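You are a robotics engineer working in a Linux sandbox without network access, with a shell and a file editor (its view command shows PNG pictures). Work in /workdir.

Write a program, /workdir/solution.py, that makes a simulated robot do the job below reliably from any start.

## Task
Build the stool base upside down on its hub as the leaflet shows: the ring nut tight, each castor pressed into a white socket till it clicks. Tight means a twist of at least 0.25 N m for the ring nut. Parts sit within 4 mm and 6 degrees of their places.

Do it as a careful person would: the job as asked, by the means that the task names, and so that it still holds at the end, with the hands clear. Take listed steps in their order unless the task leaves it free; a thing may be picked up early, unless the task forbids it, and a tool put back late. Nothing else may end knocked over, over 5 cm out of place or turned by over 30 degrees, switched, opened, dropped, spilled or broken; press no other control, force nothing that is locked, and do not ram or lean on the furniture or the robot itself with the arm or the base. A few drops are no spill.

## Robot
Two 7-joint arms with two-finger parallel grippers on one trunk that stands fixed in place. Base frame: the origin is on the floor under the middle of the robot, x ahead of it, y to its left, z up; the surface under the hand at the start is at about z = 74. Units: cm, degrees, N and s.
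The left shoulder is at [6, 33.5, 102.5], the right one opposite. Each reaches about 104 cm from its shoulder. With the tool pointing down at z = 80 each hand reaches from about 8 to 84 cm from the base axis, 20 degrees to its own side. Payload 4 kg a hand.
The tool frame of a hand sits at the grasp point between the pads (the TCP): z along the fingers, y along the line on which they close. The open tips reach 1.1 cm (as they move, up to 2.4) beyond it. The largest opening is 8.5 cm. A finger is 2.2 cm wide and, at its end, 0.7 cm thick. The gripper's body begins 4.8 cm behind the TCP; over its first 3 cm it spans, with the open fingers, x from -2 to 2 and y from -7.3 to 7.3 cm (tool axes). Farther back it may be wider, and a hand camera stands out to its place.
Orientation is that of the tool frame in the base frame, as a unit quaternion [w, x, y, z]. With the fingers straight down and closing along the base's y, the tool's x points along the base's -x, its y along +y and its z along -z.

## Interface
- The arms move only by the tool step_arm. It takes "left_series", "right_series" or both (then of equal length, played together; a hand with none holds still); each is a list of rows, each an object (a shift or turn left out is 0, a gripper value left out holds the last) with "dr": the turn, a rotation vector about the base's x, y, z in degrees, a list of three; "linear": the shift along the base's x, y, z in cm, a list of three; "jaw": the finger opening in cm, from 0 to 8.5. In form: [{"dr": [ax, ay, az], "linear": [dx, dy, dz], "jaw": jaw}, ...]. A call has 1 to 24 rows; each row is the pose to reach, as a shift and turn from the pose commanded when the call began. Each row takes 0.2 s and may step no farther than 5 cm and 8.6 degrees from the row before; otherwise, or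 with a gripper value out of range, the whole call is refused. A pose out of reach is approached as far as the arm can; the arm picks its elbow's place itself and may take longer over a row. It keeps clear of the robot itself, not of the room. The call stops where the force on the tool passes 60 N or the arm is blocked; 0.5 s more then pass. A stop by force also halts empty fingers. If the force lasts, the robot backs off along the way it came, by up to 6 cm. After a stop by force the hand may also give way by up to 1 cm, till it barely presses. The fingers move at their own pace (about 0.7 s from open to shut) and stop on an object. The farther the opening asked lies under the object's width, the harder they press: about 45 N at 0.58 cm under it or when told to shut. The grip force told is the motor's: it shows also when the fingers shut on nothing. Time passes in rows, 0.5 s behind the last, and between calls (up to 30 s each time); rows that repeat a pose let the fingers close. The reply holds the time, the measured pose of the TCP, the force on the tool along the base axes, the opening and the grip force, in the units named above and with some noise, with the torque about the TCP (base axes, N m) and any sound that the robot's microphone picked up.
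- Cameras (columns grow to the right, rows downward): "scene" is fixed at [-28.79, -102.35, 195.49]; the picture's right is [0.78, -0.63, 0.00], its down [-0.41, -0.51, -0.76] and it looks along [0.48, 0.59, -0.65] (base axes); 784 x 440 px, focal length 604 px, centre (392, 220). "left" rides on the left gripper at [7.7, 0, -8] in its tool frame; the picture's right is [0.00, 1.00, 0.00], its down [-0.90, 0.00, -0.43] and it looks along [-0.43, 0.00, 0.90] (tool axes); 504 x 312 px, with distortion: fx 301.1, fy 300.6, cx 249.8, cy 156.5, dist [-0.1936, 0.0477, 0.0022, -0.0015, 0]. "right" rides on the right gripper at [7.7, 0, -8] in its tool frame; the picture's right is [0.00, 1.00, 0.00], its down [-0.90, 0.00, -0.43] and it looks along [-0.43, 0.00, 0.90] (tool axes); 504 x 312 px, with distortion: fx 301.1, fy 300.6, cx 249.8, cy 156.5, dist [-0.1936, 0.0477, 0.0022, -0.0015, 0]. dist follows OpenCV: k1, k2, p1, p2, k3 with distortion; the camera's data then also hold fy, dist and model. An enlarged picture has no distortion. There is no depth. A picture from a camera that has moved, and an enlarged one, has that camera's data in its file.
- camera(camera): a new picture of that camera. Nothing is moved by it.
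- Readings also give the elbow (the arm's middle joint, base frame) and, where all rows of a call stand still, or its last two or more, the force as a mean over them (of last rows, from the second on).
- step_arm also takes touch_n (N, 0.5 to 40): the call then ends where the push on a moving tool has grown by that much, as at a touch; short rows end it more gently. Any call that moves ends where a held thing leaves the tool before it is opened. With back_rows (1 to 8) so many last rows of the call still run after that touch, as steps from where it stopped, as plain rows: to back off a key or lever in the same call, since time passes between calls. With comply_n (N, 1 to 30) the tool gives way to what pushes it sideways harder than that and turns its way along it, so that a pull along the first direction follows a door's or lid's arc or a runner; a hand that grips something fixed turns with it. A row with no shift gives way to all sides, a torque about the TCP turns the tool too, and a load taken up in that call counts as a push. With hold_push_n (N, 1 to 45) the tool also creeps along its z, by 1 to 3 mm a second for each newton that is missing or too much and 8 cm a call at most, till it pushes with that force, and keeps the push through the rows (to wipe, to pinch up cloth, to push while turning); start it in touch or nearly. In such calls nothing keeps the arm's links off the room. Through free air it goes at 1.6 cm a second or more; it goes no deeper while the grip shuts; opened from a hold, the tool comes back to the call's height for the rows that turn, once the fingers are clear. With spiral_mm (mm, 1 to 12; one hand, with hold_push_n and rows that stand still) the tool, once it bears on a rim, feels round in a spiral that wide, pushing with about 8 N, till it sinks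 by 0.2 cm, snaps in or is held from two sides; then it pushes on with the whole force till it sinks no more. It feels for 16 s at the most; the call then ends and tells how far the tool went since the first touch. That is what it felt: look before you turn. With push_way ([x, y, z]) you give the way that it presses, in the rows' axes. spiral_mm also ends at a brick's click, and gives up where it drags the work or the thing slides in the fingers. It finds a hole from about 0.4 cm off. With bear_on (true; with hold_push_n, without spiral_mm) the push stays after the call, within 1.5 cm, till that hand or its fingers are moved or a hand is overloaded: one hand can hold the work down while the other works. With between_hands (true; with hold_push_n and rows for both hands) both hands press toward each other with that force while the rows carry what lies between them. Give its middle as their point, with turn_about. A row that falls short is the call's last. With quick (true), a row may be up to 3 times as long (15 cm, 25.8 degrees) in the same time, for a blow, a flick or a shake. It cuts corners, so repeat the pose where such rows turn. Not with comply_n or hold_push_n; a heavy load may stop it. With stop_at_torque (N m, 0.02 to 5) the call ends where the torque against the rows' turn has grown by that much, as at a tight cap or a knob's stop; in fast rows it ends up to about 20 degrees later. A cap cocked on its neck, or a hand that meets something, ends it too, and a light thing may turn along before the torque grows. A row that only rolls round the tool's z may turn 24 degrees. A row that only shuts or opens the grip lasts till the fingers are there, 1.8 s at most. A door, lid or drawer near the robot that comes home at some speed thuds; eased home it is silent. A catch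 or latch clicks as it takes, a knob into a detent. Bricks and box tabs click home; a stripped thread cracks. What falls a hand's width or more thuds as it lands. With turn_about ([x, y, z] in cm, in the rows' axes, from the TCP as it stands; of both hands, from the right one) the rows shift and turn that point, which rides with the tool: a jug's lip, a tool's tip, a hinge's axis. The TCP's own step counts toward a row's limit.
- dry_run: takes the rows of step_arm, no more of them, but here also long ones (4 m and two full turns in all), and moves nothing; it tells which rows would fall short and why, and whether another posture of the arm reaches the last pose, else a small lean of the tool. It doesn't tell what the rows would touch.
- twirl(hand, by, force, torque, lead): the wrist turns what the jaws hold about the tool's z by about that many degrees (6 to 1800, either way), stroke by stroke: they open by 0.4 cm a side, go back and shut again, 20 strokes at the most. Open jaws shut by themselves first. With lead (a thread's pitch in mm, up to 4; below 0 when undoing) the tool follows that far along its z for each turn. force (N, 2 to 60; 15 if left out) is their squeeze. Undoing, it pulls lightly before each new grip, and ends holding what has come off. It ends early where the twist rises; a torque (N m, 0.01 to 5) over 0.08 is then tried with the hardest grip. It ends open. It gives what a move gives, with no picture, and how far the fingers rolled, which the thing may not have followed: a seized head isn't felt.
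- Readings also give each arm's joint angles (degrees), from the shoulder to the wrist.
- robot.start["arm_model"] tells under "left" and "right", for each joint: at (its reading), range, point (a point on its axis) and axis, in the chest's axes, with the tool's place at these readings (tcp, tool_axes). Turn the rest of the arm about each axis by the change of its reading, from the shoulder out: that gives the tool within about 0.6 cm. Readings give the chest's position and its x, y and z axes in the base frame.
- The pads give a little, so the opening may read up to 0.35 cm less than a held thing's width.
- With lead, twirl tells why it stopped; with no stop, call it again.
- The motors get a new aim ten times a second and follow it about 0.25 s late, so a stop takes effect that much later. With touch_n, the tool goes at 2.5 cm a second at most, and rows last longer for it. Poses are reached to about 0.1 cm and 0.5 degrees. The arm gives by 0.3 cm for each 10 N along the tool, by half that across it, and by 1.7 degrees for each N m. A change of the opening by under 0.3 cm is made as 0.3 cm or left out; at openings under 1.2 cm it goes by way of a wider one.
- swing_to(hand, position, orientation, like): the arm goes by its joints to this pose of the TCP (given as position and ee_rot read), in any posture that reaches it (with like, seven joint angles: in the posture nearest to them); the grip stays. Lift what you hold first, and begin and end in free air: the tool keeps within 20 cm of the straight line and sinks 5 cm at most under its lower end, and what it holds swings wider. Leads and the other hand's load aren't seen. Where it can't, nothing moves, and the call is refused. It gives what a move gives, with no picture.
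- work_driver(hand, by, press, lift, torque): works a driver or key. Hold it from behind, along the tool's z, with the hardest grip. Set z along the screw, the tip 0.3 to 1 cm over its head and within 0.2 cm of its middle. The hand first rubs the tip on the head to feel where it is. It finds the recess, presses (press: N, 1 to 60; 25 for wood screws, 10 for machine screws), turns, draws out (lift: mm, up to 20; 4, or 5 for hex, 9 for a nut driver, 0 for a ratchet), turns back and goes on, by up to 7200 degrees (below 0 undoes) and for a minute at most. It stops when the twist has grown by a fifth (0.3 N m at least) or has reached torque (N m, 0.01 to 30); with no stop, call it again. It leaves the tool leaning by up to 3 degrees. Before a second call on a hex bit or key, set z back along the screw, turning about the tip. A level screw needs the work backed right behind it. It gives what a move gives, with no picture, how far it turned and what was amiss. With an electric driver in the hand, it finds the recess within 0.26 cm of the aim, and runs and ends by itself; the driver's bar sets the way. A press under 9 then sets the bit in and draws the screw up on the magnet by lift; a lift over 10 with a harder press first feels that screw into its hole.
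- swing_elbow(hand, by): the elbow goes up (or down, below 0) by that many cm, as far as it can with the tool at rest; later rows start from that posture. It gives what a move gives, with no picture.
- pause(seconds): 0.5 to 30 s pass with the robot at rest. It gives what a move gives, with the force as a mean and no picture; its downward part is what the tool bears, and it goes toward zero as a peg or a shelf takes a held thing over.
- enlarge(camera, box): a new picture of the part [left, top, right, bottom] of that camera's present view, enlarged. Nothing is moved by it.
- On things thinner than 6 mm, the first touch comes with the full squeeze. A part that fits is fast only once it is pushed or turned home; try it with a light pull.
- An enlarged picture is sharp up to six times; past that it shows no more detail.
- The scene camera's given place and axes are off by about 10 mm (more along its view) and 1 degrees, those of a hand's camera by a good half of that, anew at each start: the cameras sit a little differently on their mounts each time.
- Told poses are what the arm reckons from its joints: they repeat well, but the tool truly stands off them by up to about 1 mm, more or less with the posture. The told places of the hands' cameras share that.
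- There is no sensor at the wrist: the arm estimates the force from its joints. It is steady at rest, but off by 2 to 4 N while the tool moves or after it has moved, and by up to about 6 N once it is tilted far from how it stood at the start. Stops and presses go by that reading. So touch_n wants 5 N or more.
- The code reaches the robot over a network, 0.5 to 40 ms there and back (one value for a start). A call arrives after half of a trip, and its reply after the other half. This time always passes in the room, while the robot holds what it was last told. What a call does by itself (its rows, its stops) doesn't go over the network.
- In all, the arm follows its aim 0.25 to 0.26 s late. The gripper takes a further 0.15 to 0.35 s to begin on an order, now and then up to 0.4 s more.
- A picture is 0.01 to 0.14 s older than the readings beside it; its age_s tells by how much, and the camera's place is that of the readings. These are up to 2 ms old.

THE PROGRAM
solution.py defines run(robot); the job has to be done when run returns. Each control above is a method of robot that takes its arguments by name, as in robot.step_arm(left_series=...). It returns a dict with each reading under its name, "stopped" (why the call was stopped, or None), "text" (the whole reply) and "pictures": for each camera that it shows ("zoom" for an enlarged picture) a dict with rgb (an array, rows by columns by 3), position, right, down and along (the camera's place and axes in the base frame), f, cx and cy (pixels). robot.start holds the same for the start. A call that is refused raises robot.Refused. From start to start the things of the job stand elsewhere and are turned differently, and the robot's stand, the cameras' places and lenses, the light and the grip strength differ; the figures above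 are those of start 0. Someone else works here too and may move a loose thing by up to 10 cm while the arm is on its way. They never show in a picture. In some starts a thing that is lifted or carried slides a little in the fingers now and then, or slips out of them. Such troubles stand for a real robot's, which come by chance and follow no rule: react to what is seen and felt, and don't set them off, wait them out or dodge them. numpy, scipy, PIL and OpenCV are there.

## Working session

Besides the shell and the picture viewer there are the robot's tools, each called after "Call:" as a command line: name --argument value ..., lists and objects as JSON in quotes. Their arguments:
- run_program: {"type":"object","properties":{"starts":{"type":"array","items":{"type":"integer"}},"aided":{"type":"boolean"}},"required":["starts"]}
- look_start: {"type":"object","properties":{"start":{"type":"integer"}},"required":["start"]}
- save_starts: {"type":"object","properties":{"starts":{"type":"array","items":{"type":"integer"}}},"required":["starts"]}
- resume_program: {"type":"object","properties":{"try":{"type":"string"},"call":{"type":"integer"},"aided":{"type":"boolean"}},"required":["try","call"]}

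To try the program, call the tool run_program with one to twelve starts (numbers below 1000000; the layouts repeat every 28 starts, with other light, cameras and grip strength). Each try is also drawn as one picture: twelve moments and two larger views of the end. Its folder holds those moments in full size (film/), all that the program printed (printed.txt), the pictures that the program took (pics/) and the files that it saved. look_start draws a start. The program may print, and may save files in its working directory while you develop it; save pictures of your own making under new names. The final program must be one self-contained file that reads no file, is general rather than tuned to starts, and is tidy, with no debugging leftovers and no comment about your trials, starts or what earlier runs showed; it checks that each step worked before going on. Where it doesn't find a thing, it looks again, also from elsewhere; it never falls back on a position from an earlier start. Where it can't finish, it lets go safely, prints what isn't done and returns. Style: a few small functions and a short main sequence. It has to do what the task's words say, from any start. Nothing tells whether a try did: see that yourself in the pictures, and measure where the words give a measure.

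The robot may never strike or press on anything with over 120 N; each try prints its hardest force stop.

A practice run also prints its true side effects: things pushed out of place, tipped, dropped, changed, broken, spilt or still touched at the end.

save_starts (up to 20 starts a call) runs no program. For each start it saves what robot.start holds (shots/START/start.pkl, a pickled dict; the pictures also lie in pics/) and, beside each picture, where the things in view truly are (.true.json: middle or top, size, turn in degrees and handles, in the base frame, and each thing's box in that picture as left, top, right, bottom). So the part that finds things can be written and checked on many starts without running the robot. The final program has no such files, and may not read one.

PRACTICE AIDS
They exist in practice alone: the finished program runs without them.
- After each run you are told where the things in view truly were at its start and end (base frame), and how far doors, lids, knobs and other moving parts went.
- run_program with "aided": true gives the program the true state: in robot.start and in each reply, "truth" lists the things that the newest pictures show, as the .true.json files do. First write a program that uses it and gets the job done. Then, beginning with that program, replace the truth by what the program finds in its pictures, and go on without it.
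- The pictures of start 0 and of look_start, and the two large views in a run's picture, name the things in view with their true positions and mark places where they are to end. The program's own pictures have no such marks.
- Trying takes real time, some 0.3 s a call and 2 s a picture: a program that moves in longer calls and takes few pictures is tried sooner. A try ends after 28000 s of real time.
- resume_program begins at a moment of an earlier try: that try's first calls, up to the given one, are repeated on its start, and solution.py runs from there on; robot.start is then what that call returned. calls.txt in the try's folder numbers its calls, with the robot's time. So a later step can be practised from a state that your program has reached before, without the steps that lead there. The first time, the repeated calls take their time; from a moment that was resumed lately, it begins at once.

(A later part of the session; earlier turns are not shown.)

```bash
cd /workdir && sed -n 1,520p solution.py
```

```text
"""Builds the stool base upside down on its hub: five legs, the plate, the ring nut, five sockets and five castors.

Things are found by fitting the edges of their shapes to the pictures of the hands' cameras, which are first calibrated
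on the hub. One hand works while the other watches. A part is looked at before it is gripped, as it hangs over its seat
and once it is in; after any trouble the hands are emptied, the place is looked at afresh and the step is tried again.

Units are cm, degrees and N; poses are 4x4 matrices in the base frame unless another is named.
"""
from collections import namedtuple
from contextlib import suppress
from copy import copy
from functools import cached_property, lru_cache
from heapq import heappop, heappush
from itertools import chain, islice, product

import cv2
import numpy as np
from scipy.optimize import least_squares
from scipy.spatial import ConvexHull
from scipy.spatial.transform import Rotation

# ---------------------------------------------------------------- poses

X, Y, Z = np.eye(3)
norm, inv = np.linalg.norm, np.linalg.inv
random = np.random.default_rng(0)


def unit(v):
    return v / np.maximum(norm(v, axis=-1, keepdims=True), 1e-9)


def pose(shift=(0, 0, 0), turn=(0, 0, 0)):
    """A 4x4 pose (or a stack of them) from a shift and a rotation vector in degrees."""
    shift, turn = np.broadcast_arrays(np.array(shift, float), np.array(turn, float))
    T = np.zeros(shift.shape[:-1] + (4, 4))
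    T[..., :3, :3] = Rotation.from_rotvec(np.radians(turn).reshape(-1, 3)).as_matrix().reshape(shift.shape + (3,))
    T[..., :3, 3], T[..., 3, 3] = shift, 1
    return T


def frame(origin, axes):
    return pose(origin, Rotation.from_matrix(np.transpose(axes)).as_rotvec(degrees=True))


def spin(axis, degrees):
    return pose(turn=np.multiply.outer(degrees, axis))


def put(T, points):
    """Points of the frame T in its parent frame."""
    points = np.asarray(points, float)
    return points @ np.swapaxes(T[..., :3, :3], -1, -2) + (T[..., None, :3, 3] if points.ndim > 1 else T[..., :3, 3])


def turn_between(A, B):
    """The rotation vector, in degrees about the base axes, that turns pose A as pose B is turned."""
    return np.degrees(Rotation.from_matrix(B[:3, :3] @ A[:3, :3].T).as_rotvec())


def angle(u, v):
    return np.degrees(np.arccos(np.clip(np.sum(unit(u) * unit(v), -1), -1, 1)))


def raised(T, by):
    return pose(np.multiply.outer(by, Z)) @ T


def turned_about(T, point, turn):
    return pose(point) @ pose(turn=turn) @ pose(-np.asarray(point)) @ T


# ---------------------------------------------------------------- solids

SIGHTS = np.array([(np.sqrt(1 - z * z) * np.cos(2.39996 * k), np.sqrt(1 - z * z) * np.sin(2.39996 * k), z)
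                   for k, z in enumerate(np.linspace(-0.995, 0.995, 160))])      # directions spread evenly all round


def flat_distance(*outlines, pad=3.0, cell=0.02):
    """The signed distance to a flat region, as a function of its two coordinates."""
    corners = np.vstack(outlines)
    low = corners.min(0) - pad
    size = ((corners.max(0) + pad - low) / cell).astype(int)
    inside = np.zeros(size[::-1], np.uint8)
    for outline in outlines:
        cv2.fillPoly(inside, [np.round((outline - low) / cell * 16).astype(np.int32)], 1, shift=4)
    table = (cv2.distanceTransform(1 - inside, cv2.DIST_L2, 5) - cv2.distanceTransform(inside, cv2.DIST_L2, 5)) * cell

    def distance(u, v):
        i, j = (u - low[0]) / cell + 0.5, (v - low[1]) / cell + 0.5
        ci, cj = np.clip(i, 0, size[0] - 1), np.clip(j, 0, size[1] - 1)
        return table[cj.astype(int), ci.astype(int)] + np.maximum(abs(i - ci), abs(j - cj)) * cell
    return distance


def edge_rows(a, b, n1, n2, spacing=0.2):
    """Samples of the edges a-b: place, direction, the normals of both faces, and length."""
    a, b, n1, n2 = (v.reshape(-1, 3) for v in np.broadcast_arrays(a, b, n1, n2))
    length = norm(b - a, axis=1)
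    count = np.ceil(length / spacing - 0.017).astype(int)
    i = np.repeat(np.arange(len(a)), count)
    part = (np.arange(len(i)) - np.repeat(np.cumsum(count) - count, count) + 0.5) / count[i]
    return np.c_[a[i] + (b - a)[i] * part[:, None], unit(b - a)[i], n1[i], n2[i], length[i] / count[i]]


def lathe(profile, sides=48):
    """A closed (radius, height) profile, anticlockwise, turned about z."""
    profile = np.array(profile, float)
    flat = flat_distance(profile, profile * [-1, 1])
    a = np.arange(sides) * 2 * np.pi / sides
    step = unit(np.roll(profile, -1, 0) - profile)

    def ring(r, z, a):
        return np.stack(np.broadcast_arrays(r[:, None] * np.cos(a), r[:, None] * np.sin(a), z[:, None]), -1)
    V, N = ring(*profile.T, a), ring(step[:, 1], -step[:, 0], a + np.pi / sides)
    wall = (abs(step[:, 1]) > 0.05) & (profile[:, 0] + np.roll(profile[:, 0], -1) > 0)
    edges = np.vstack([edge_rows(V, np.roll(V, -1, 1), N, np.roll(N, 1, 0)),
                       edge_rows(V[wall], np.roll(V, -1, 0)[wall], N[wall], np.roll(N, 1, 1)[wall])])
    return lambda p: flat(np.hypot(p[..., 0], p[..., 1]), p[..., 2]), edges


def prism(outline, low, high, bore=0.0):
    """An anticlockwise outline drawn out along z, with a round bore if one is given."""
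    outline = np.array(outline, float)
    flat = flat_distance(outline)
    A, B = (np.c_[outline, np.full(len(outline), z)] for z in (low, high))
    N = unit(np.cross(np.roll(A, -1, 0) - A, Z))
    edges = np.vstack([edge_rows(A, np.roll(A, -1, 0), N, -Z), edge_rows(B, np.roll(B, -1, 0), N, Z),
                       edge_rows(A, B, N, np.roll(N, 1, 0))])

    def distance(p):
        d = np.maximum(flat(p[..., 0], p[..., 1]), np.maximum(low - p[..., 2], p[..., 2] - high))
        return np.maximum(d, bore - np.hypot(p[..., 0], p[..., 1])) if bore else d
    return distance, edges


def hull(corners):
    corners = np.array(corners, float)
    h = ConvexHull(corners)
    face, k = np.nonzero(h.neighbors > np.arange(len(h.neighbors))[:, None])
    n1, n2 = h.equations[face, :3], h.equations[h.neighbors[face, k], :3]
    bent = angle(n1, n2) > 2
    a, b = corners[h.simplices[face, (k + 1) % 3]], corners[h.simplices[face, (k + 2) % 3]]
    planes = np.unique(h.equations.round(4), axis=0)
    return lambda p: (p @ planes[:, :3].T + planes[:, 3]).max(-1), edge_rows(a[bent], b[bent], n1[bent], n2[bent])


def box(xs, ys, zs):
    return hull([(x, y, z) for x in xs for y in ys for z in zs])


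def placed(solid, T):
    distance, e = solid
    back, R = inv(T), T[:3, :3].T
    return lambda p: distance(put(back, p)), np.c_[put(T, e[:, :3]), e[:, 3:6] @ R, e[:, 6:9] @ R, e[:, 9:12] @ R, e[:, 12]]


class Shape:
    """A union of solids, with samples of its edges and faces."""

    def __init__(self, *solids, grain=0.35, middle=None):
        self.solids, self.grain = [distance for distance, _ in solids], grain
        edges = np.vstack([edges for _, edges in solids])
        at, n1, n2 = edges[:, :3], edges[:, 6:9], edges[:, 9:12]
        bare = [self.distance(at + 0.08 * a - 0.05 * unit(b - a * np.sum(a * b, 1)[:, None])) > 0.01
                for a, b in ((n1, n2), (n2, n1))]
        self.edges = edges[bare[0] & bare[1]]
        self.sharp = angle(self.edges[:, 6:9], self.edges[:, 9:12]) > 25
        self.low, self.high = edges[:, :3].min(0), edges[:, :3].max(0)
        self.middle = (self.low + self.high) / 2 if middle is None else middle
        self.radius = norm(edges[:, :3] - self.middle, axis=1).max()

    def distance(self, points):
        return np.min([distance(points) for distance in self.solids], axis=0)

    @cached_property
    def corners(self):
        """The outermost points in many directions."""
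        return self.edges[np.unique((self.edges[:, :3] @ SIGHTS[::3].T).argmax(0)), :3]

    @cached_property
    def skin(self):
        """Points all over the surface."""
        count = int(np.clip(np.prod(self.high - self.low + 1) / self.grain ** 3 * 3, 6000, 60000))
        p = random.uniform(self.low - 0.5, self.high + 0.5, (count, 3))
        for _ in range(3):
            normal = unit(np.stack([self.distance(p + d) - self.distance(p - d) for d in 0.06 * np.eye(3)], 1))
            p = p - normal * self.distance(p)[:, None]
        p = np.vstack([self.corners, p[abs(self.distance(p)) < 0.03]])
        return p[np.unique(np.round(p / self.grain), axis=0, return_index=True)[1]]

    def hides(self, points, eye, margin=-0.06):
        """Which of the points this shape hides from the eye (all in its own frame)."""
        way = unit(eye - points)
        with np.errstate(divide="ignore", invalid="ignore"):
            t = np.stack([(self.low - points) / way, (self.high - points) / way])
        near, far = np.maximum(t.min(0).max(1), 0.15), t.max(0).min(1)
        hidden = near < far
        steps = near[hidden, None] + (far - near)[hidden, None] * np.linspace(0, 1, 24) ** 1.3
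        hidden[hidden] = self.distance(points[hidden, None] + way[hidden, None] * steps[..., None]).min(1) < margin
        return hidden

    def outline(self, eye, spacing):
        """Indices of evenly spaced samples of the edges and contours that the eye sees."""
        e = self.edges
        sight = unit(eye - e[:, :3])
        a, b = np.sum(sight * e[:, 6:9], 1), np.sum(sight * e[:, 9:12], 1)
        i = np.flatnonzero((a * b < 0) | (self.sharp & (a > 0) & (b > 0)))
        run = np.cumsum(e[i, 12] * norm(np.cross(e[i, 3:6], sight[i]), axis=1)) // spacing
        i = i[np.diff(run, prepend=-1) > 0]
        return i[~self.hides(e[i, :3], eye)]


# ---------------------------------------------------------------- the kit, its jig and the gripper

BOARD, TABLE = -4.1, -5.0       # heights in the hub's frame, which sits in the middle of its slotted face
TENON, BOSS = 3.04, np.array([16.0, 0, 2.43])   # radius of a seated leg's tip; the mouth of its bore, in its frame
SURFACE = 74.0                  # about how high the table is
PLAY = 1.3                      # how much wider than a part the fingers open
NUT_LOOSE, NUT_HOME = 2.73, 2.0                 # heights of the ring nut's middle: on the thread's start, and on the plate
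WHEEL = np.array([1.29, 0, 2.7])                # a castor's axle, from the underside of its stem's collar


def disc(radius, low, high, bore=0.0):
    return lathe([(bore, low), (radius, low), (radius, high), (bore, high)])


def hub_shape():
    arc = np.radians(np.linspace(6.7, 65.3, 11))
    slot = [(4.06, -0.61), (4.06, -1.07), (3.02, -1.07), (3.02, 1.07), (4.06, 1.07), (4.06, 0.61)]
    fifth = np.pad(np.vstack([slot, 5.2 * np.c_[np.cos(arc), np.sin(arc)]]), ((0, 0), (0, 1)))
    distance, edges = prism(put(spin(Z, 72 * np.arange(5)), fifth).reshape(-1, 3)[:, :2], BOARD, 0)
    return Shape((distance, edges[edges[:, 2] > -3.2]),
                 lathe([(1.86, -0.2), (2.29, -0.2), (2.29, 2.86), (2.05, 3.1), (1.86, 3.1)]))


def leg_shape():
    def section(x, half, top, low):
        rim = ((half, top), (half, (top + 2 * low) / 3), (0.68 * half, low + 0.1), (0, low))
        return [(x, side * y, z) for side in (-1, 1) for y, z in rim]
    head = [(x, side * y, z) for side in (-1, 1) for x, y, z in
            ((0, 1.03, 0), (1, 1.03, 0), (0, 1.03, -3.1), (1, 1.03, -3.1), (0.1, 0.9, -3.36), (0.9, 0.9, -3.36))]
    knee = section(4.85, 1.5, 0.255, -3.22)
    boss = lathe([(0, -3.18), (1.3, -3.18), (1.545, -2.88), (1.545, 0), (0.93, 0), (0.83, -0.1), (0.83, -2.2), (0, -2.2)])
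    return Shape(hull(head), box((0.9, 2.35), (-0.58, 0.58), (-3.36, 0)), hull(section(2.25, 1.5, 0, -3.36) + knee),
                 hull(knee + section(15.1, 1.08, 2.24, -0.54)), placed(boss, pose(BOSS)), grain=0.6)


def nut_shape():
    a = np.radians(np.arange(0, 360, 5))
    r = 3.0 + 0.12 * np.cos(6 * a) - 0.03 * np.cos(12 * a)
    return Shape(prism(np.c_[r * np.cos(a), r * np.sin(a)], -0.9, 0.9, 2.34), disc(2.6, -0.9, 0.9, 2.34), grain=0.5)


def castor_solids():
    """The wheels, and the neck and stem."""
    axle = pose(WHEEL, (90, 0, 0))
    tyre = lathe([(1.55, 0.71), (2.0, 0.71), (2.0, 1.93), (1.83, 2.1), (1.55, 2.1)])
    stem = lathe([(0, -1.9), (0.37, -1.9), (0.52, -1.6), (0.52, 0), (0.9, 0), (0.9, 0.32), (0, 0.32)])
    return ([placed(tyre, axle), placed(tyre, axle @ spin(X, 180)), placed(disc(1.56, -2.13, 2.13), axle), placed(disc(1.8, -0.8, 0.8), axle)],
            [disc(0.71, 0.3, 2.9), stem])


def plate_shape():
    return Shape(lathe([(2.33, 0), (5, 0), (5, 0.25), (2.83, 0.25), (2.83, 1.12), (2.33, 1.12)], 64), grain=0.6)


def socket_shape():
    return Shape(lathe([(0.54, -1.99), (0.69, -1.99), (0.8, -1.82), (0.8, 0), (1.15, 0), (1.15, 0.41), (0.7, 0.41), (0.54, 0.25)]), grain=0.3)


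WHEELS, STEM = (Shape(*solids) for solids in castor_solids())
HUB, SEATS = hub_shape(), spin(Z, 72 * np.arange(5)) @ pose(TENON * X)
RAIL_HOLES = np.array([(x, y, BOARD) for y, xs in ((-42.5, (-17.2, -10, -2.8)), (-35.2, (-17.2, -10))) for x in xs])


def jig():
    """The table and the fixed things on it, as (shape, pose in the hub's frame)."""
    ground = Shape(box((-19.5, 22.2), (-44.7, 45), (-2, 0)), box((-25, 45), (-100, 80), (-5, TABLE - BOARD)))
    cradle = Shape(box((-1.6, 1.6), (-2.6, 2.6), (0, 3.25)), box((-1.6, 1.6), (1.9, 2.6), (0, 3.95)),
                   box((-1.6, 1.6), (-2.6, -1.9), (0, 3.95)))
    block, peg = Shape(box((-1.8, 1.8), (-1.5, 1.5), (0, 2.7))), Shape(disc(0.42, 0, 1))
    bush = Shape(prism([(-1.3, -1.5), (1.3, -1.5), (1.3, 1.5), (-1.3, 1.5)], 0, 2.1, 0.7))
    bar, post = Shape(box((1.2, 6), (-1.5, 1.5), (0, 2.1))), Shape(disc(1.8, -1, 2.8))
    return [(ground, pose(BOARD * Z)), (post, pose()),
            *((bush, T) for T in pose(RAIL_HOLES)), *((bar, T) for T in pose(RAIL_HOLES[[0, 1, 3]])),
            *((cradle, spin(Z, 72 * k) @ pose((19, 0, BOARD))) for k in range(5)),
            *((block, pose((6.1 * k - 17.25, 40, BOARD))) for k in range(5)),
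            *((peg, pose((5.7, 4.3 * k - 42.7, BOARD))) for k in range(5))]


def surroundings():
    """Where the leaflet's stand and the laundry are beyond the board, in the hub's frame: the hands keep out of there."""
    leaflet = hull([(x, y, z) for y in (-34, 38) for x, z in ((23.2, TABLE), (45, TABLE), (31, 23), (45, 23))])
    laundry = hull([(x, y, z) for x in (-22, 22) for y, z in ((-60.5, TABLE), (-61, TABLE + 2), (-66, 5), (-100, 5), (-100, TABLE))])
    return Shape(leaflet), Shape(laundry), Shape(box((26, 45), (-100, -47), (TABLE, 3)))


JIG, SURROUNDINGS = jig(), surroundings()


def tip_reach(gap):
    """How far the finger tips stand beyond the TCP at this opening."""
    return np.sqrt(5.7 ** 2 - (gap / 2 - 0.5) ** 2) - 3.25


def finger_corners(gap):
    """The corners of the convex pieces of both fingers, in the tool's frame."""
    y, tip = gap / 2, tip_reach(gap)
    elbow_y, elbow_z = 6.3 + 0.12 * gap, -6.6 - 0.25 * gap
    pad = [(x * w, y + d, tip - z) for x in (-1, 1) for d in (0, 0.66) for w, z in ((0.75, 0), (1, 0.11), (1.1, 0.36), (1.1, 3.75))]
    back = [(x, y + d, tip + z) for x in (-0.75, 0.75) for d, z in ((0.6, -0.65), (1.15, -0.65), (1.3, -1.1), (1.3, -4), (0.6, -4))]
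    knuckle = [(x, y + d, tip + z) for x in (-1.5, 1.5) for d, z in ((0.1, -3.9), (1.5, -3.9), (3.1, -4.7), (3.1, -5.6), (0.1, -5.6))]
    links = [(x, *yz) for x in (-1.95, 1.95) for yz in
             ((y + 0.1, tip - 5.6), (y + 3.1, tip - 5.3), (elbow_y, elbow_z), (elbow_y - 1, elbow_z - 0.8), (0.5, -8))]
    return [np.array(piece) * (1, side, 1) for side in (-1, 1) for piece in (pad, back, knuckle, links)]


@lru_cache(None)
def fingers(gap):
    return Shape(*map(hull, finger_corners(gap)), grain=0.55)


def hand_points(gap):
    """Points all over the gripper, its camera and the wrist, in the tool's frame."""
    points = fingers(round(gap, 1)).skin
    return np.vstack([points[(points[:, 2] > -3.5) | (np.arange(len(points)) % 3 == 0)], WRIST.skin])


WRIST = Shape(box((-1.5, 1.5), (-4.2, 4.2), (-10.5, -4.8)), disc(3.8, -20, -10.4), disc(4.8, -35.5, -20),
              box((-5.5, -3.1), (-1.7, 1.7), (-12, -8.4)), box((3.7, 7.8), (-4.6, 4.6), (-16.5, -14)),
              hull([(x, y, z) for y in (-1.7, 1.7) for x, z in ((6.4, -9.6), (8.9, -8.5), (9.9, -10.7), (7.7, -11.8), (3.7, -12.4))]),
              grain=1.5)
ELBOW_ROOM = Shape(box((-10, 15), (-13, 13), (-45, 7)))     # what one hand leaves free round the other


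# ---------------------------------------------------------------- arm kinematics

SHOULDER, UPPER, FORE, HAND = np.array([6, 33, 102.5]), 42.08, 31.44, 30.95
JOINT_RANGE = np.array([175, 126, 175, 145, 175, 117, 175])
DOWN = np.diag([-1.0, 1, -1, 1])        # fingers down, camera on the robot's side
LENS = np.array([[0, -0.9024, -0.431, 7.7], [1, 0, 0, 0], [0, -0.431, 0.9024, -8], [0, 0, 0, 1]])
LENS_TILT = 25.5


def tool_pose(at, heading=0.0, lean=0.0):
    """The fingers at a place, leaning from the vertical toward a heading; the camera is on the other side."""
    return pose(at) @ spin(Z, heading) @ spin(Y, -np.asarray(lean)) @ DOWN


def postures(side, T, swivels=(0, -20, 20, -45, 45)):
    """For tool poses (n, 4, 4): joint angles (n, k, 7) and how far each posture is from a limit, in degrees."""
    tx, tz = T[:, None, :3, 0], T[:, None, :3, 2]
    to_wrist = T[:, None, :3, 3] - HAND * tz - SHOULDER * (1, side, 1)
    far, way = norm(to_wrist, axis=-1, keepdims=True), unit(to_wrist)
    along = (UPPER ** 2 - FORE ** 2 + far ** 2) / (2 * far)
    up, swivel = unit(Z - way[..., 2:] * way), np.radians(swivels)[:, None]
    out = np.cos(swivel) * up + np.sin(swivel) * np.cross(way, up)
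    elbow = along * way + np.sqrt(np.maximum(UPPER ** 2 - along ** 2, 0.1)) * out
    links = [np.broadcast_to(Z, elbow.shape), unit(elbow), unit(to_wrist - elbow), np.broadcast_to(tz, elbow.shape)]
    hinges = [Y] + [unit(np.cross(a, b)) for a, b in zip(links, links[1:])] + [np.cross(tx, tz)]
    q = []
    for i, link in enumerate(links):
        roll = np.arctan2(np.sum(np.cross(hinges[i], hinges[i + 1]) * link, -1), np.sum(hinges[i] * hinges[i + 1], -1))
        q += [np.degrees(roll) * side * (-1 if i == 0 else 1)] + [angle(link, after) for after in links[i + 1:i + 2]]
    q = np.stack(q, -1)
    slack = np.minimum((JOINT_RANGE - abs(q)).min(-1), 5 * (UPPER + FORE - far[..., 0]))
    return q, np.minimum(slack, 90 - q[..., 1])


def forward(model, q):
    """The tool's poses, in the chest's frame, at joint angles (n, 7)."""
    T = np.eye(4)
    for at, point, axis, angles in zip(model["at"], model["point"], model["axis"], q.T):
        T = T @ pose(point) @ spin(np.array(axis), angles - at) @ pose(-np.array(point))
    return T @ frame(model["tcp"], model["tool_axes"])


# ---------------------------------------------------------------- the kinds of parts

def resting(shape, tilts, yaw_step):
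    """A shape in each tilt at every yaw, with its middle over the origin and its lowest point on it."""
    turns = (spin(Z, np.arange(0, 360, yaw_step))[:, None] @ np.array(tilts)).reshape(-1, 4, 4)
    shifts = -put(turns, shape.middle)
    shifts[:, 2] = -put(turns, shape.edges[::3, :3])[..., 2].min(1)
    return pose(shifts) @ turns


Grip = namedtuple("Grip", "pose held width opening cost firm")    # the tool in the part's frame, before and after it shuts


def grips(at, width, bite, headings, leans, cost=0.0, per_lean=0.0, firm=True, turn=np.eye(4), skew=0):
    """Grips across a point of a part, with the finger tips a bite beyond it; only firm ones do for fitting it.

    A grip with a skew about x rolls the part square as it shuts."""
    for heading, lean in product(headings, leans):
        T = turn @ tool_pose((0, 0, 0), heading, lean) @ pose((bite - tip_reach(width)) * Z)
        yield Grip(pose(at, skew * X) @ T, pose(at) @ T, width, width + PLAY + 0.04 * abs(skew), cost + per_lean * abs(lean), firm)


def leg_grips():
    for x, z, width, cost in ((3.8, -0.9, 3.0, 0), (6.3, -0.5, 2.9, 0.5), (9.5, 0.1, 2.65, 2)):
        for heading in (0, 180):
            yield from grips((x, 0, z), width, 1.3, [heading], LEANS, cost + heading / 360, 0.02)
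        for skew in (-28, -20, -10, 10, 20, 28):
            yield from grips((x, 0, z + 0.2), width, 1.1, [0, 180], LEANS, cost + 1 + abs(skew) / 4, 0.02, skew=skew)
        for skew, bite in ((0, 0.2), (-12, 0), (12, 0), (-22, -0.3), (22, -0.3)):
            yield from grips((x, 0, z), width, bite, [0, 180], LEANS, cost + abs(skew) / 3, 0.02, False, spin(X, 180), skew)
    yield from grips(BOSS - 1.2 * Z, 3.1, 0.9, range(0, 360, 15), LEANS, 9, 0.02, False)
    for (x, z, width, slope), roll in product(((3.6, -1.6, 3.4, 4), (9.5, -0.4, 3.1, 13), (12, 0.15, 2.95, 13)), (-90, 90)):
        for skew, bite in ((0, 0.7), (-10, 0.7), (10, 0.7), (-18, 0.55), (18, 0.55), (-26, 0.4), (26, 0.4)):
            yield from grips((x, 0, z), width, bite, [0, 180], LEANS, abs(skew) / 3, 0.02, False, spin(Y, -slope) @ spin(X, roll), skew)


def castor_grips():
    all_round = range(-180, 180, 8)
    yield from grips(WHEEL, 4.3, 1.3, [0, 180], all_round)
    yield from grips(WHEEL, 4.3, 0.6, [0, 180], all_round, 1.5)
    yield from grips(WHEEL, 4.3, -0.5, [0, 180], all_round[::2], 3, firm=False)
    yield from grips(WHEEL, 4.0, 1.6, [90, 270], range(-120, 121, 15), 3)
    for side, roll in product((-1, 1), range(0, 180, 15)):
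        yield from grips(WHEEL + 1.7 * side * Y, 4.0, 0.6, [90, 270], all_round[::3], 5, 0, False, spin(Y, roll))


def socket_grips():
    yield from grips((0, 0, 0.2), 2.3, 0.55, ROUND, LEANS, 0, 0.02)
    yield from grips((0, 0, 0.2), 2.3, 0.3, ROUND, [-50, -35, 35, 50], 2.5)
    yield from grips((0, 0, 0.2), 2.3, 0.4, ROUND, [side * lean for side in (-1, 1) for lean in range(65, 126, 15)], 3, firm=False)
    yield from grips((0, 0, -1.2), 1.6, 0.15, ROUND, [-135, -122, -110, 110, 122, 135], 4, firm=False)
    yield from grips((0, 0, -0.8), 2.4, 0.3, [0, 180], range(-60, 61, 15), 4, firm=False, turn=spin(X, -90))


def straddles(shape, grip):
    return shape.distance(put(grip.pose, hand_points(grip.opening))).min() > 0.05


def rough_grips(shape, T, things, tries=6000):
    """Grips with level jaws across any bit of a part just as it lies among things, for when no proper grip can be had."""
    places = put(T, random.choice(shape.skin, tries)) + random.normal(size=(tries, 3)) * 0.4
    tools = inv(T) @ tool_pose(places, *random.uniform((0, -60), (360, 60), (tries, 2)).T)
    for tool, play in zip(tools, random.choice((0.6, PLAY), tries)):
        x, y, z = put(inv(tool), shape.skin).T
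        between, well_within = (y[(abs(x) < 1.1 - rim) & (z < -rim)] for rim in (0, 0.25))
        if len(well_within) and 1.4 < (width := np.ptp(between)) < min(np.ptp(well_within) + 0.2, 8.5 - play):
            off_middle = norm(put(inv(tool), shape.middle)[::2] + (0, 0.8))
            tool = tool @ pose((0, between.min() + width / 2, -tip_reach(width)))
            if clearance(put(T @ tool, hand_points(width + play)), [(shape, T), *things]).min() > 0.1:
                yield Grip(tool, tool, width, width + play, width + 3 * off_middle - 2 * play, False)


class Kind:
    """A kind of part: its colour against the board's, how it may lie, be put down and be gripped, and where it belongs."""

    def __init__(self, name, count, shape, tolerance, colour, rests, stands, grips, seats, base=None, rise=1.6, tilt=3, least=0.55, drop=0):
        self.name, self.count, self.shape, self.tolerance = name, count, shape, tolerance
        self.seats, self.base = seats, base         # its poses in the frame of the hub, or of a part of another kind
        self.colour, self.rise, self.trust = colour, rise, (0.3, 0.3, 0.12, tilt, tilt, 5)
        self.least = least                          # the share of its outline that has to be seen for a find
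        self.grips = [grip for grip in grips if straddles(shape, grip)]
        rests = [resting(shape, *rest) for rest in rests]
        self.turns, self.rests = np.vstack(rests), np.repeat(range(len(rests)), [len(rest) for rest in rests])
        self.stands = np.vstack([raised(resting(shape, [tilt], 30), drop) for tilt, _ in stands])
        self.stand_costs = np.repeat([cost for _, cost in stands], 12)


def dark(light, warmth, redness):
    return (light < -0.4) & (warmth < -0.15) & (redness > -0.45)


def white(light, warmth, redness):
    return (light > -0.05) & (warmth < -0.17)


def bright(light, warmth, redness):
    return light > -0.5


def red(light, warmth, redness):
    return redness > 0.45


ROUND, LEANS = range(0, 360, 20), range(-45, 46, 15)
LEG = Kind("leg", 5, leg_shape(), 0.5, dark, seats=SEATS,
           rests=[(spin(Y, [0, 9, 16]), 9), (spin(X, [90, -90]), 9), ([spin(X, 180) @ spin(Y, 8)], 9)],
           stands=[(spin(Y, 11), 0)],
           grips=leg_grips())
PLATE = Kind("plate", 1, plate_shape(), 0.35, bright, seats=[pose()],
             rests=[(spin(X, [0]), 360), (spin(X, [15]), 60), (spin(X, [170]), 60)],
             stands=[(pose(), 0)],
             grips=[*grips((0, 0, 0.75), 5.66, 0.35, ROUND, [0]), *grips((0, 0, 0.9), 5.66, 0.25, ROUND, [-15, 15], 2)])
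NUT = Kind("ring nut", 1, nut_shape(), 0.3, red, seats=[pose(NUT_HOME * Z)],
           rests=[(spin(Z, [0, 15, 30, 45]), 360), (spin(X, [20, 45, 90]), 30)],
           stands=[(pose(), 0)],
           grips=[*grips((0, 0, 0.15), 6.25, 0.55, range(0, 360, 30), [-25, -12, 0, 12, 25], 0, 0.1),
                  *grips((0, 0, 0), 6.25, 0.5, range(0, 360, 30), [-55, 55], 4, firm=False)])
SOCKET = Kind("socket", 5, socket_shape(), 0.17, white, seats=[pose(BOSS)], base=LEG, tilt=1.5, least=0.5, drop=0.3,
              rests=[(spin(X, [0]), 360), (spin(X, [180]), 360), (spin(X, [79]), 20)],
              stands=[(pose(), 0), *((spin(X, 79) @ spin(Z, roll), 6) for roll in range(0, 360, 40))],
              grips=socket_grips())
CASTOR = Kind("castor", 5, Shape(*sum(castor_solids(), []), grain=0.5, middle=WHEEL), 0.3, dark,
              seats=[pose(0.41 * Z)], base=SOCKET, rise=2.8, least=0.5,
              rests=[(spin(Y, [-95, 0, 180]), 20), (spin(X, [90, 60, 30, -30]) @ spin(Y, -95), 30)],
              stands=[(spin(Y, -95), 0), (spin(Y, 62), 1), (spin(X, 90), 3), (spin(X, -90), 3), (spin(Y, -130), 5), (spin(Y, 100), 5)],
              grips=castor_grips())
KINDS = (PLATE, NUT, LEG, CASTOR, SOCKET)


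# ---------------------------------------------------------------- pictures

MARGIN = 32         # pixels of padding round the tables of a view


def colours_at(image, pixels):
    return cv2.remap(image, *np.float32(pixels).transpose(2, 0, 1), cv2.INTER_LINEAR, borderMode=cv2.BORDER_REPLICATE)


class View:
    """What a hand's camera shows, joined from enlarged pictures, with the fingers masked."""

    def __init__(self, hand, tiles):
```

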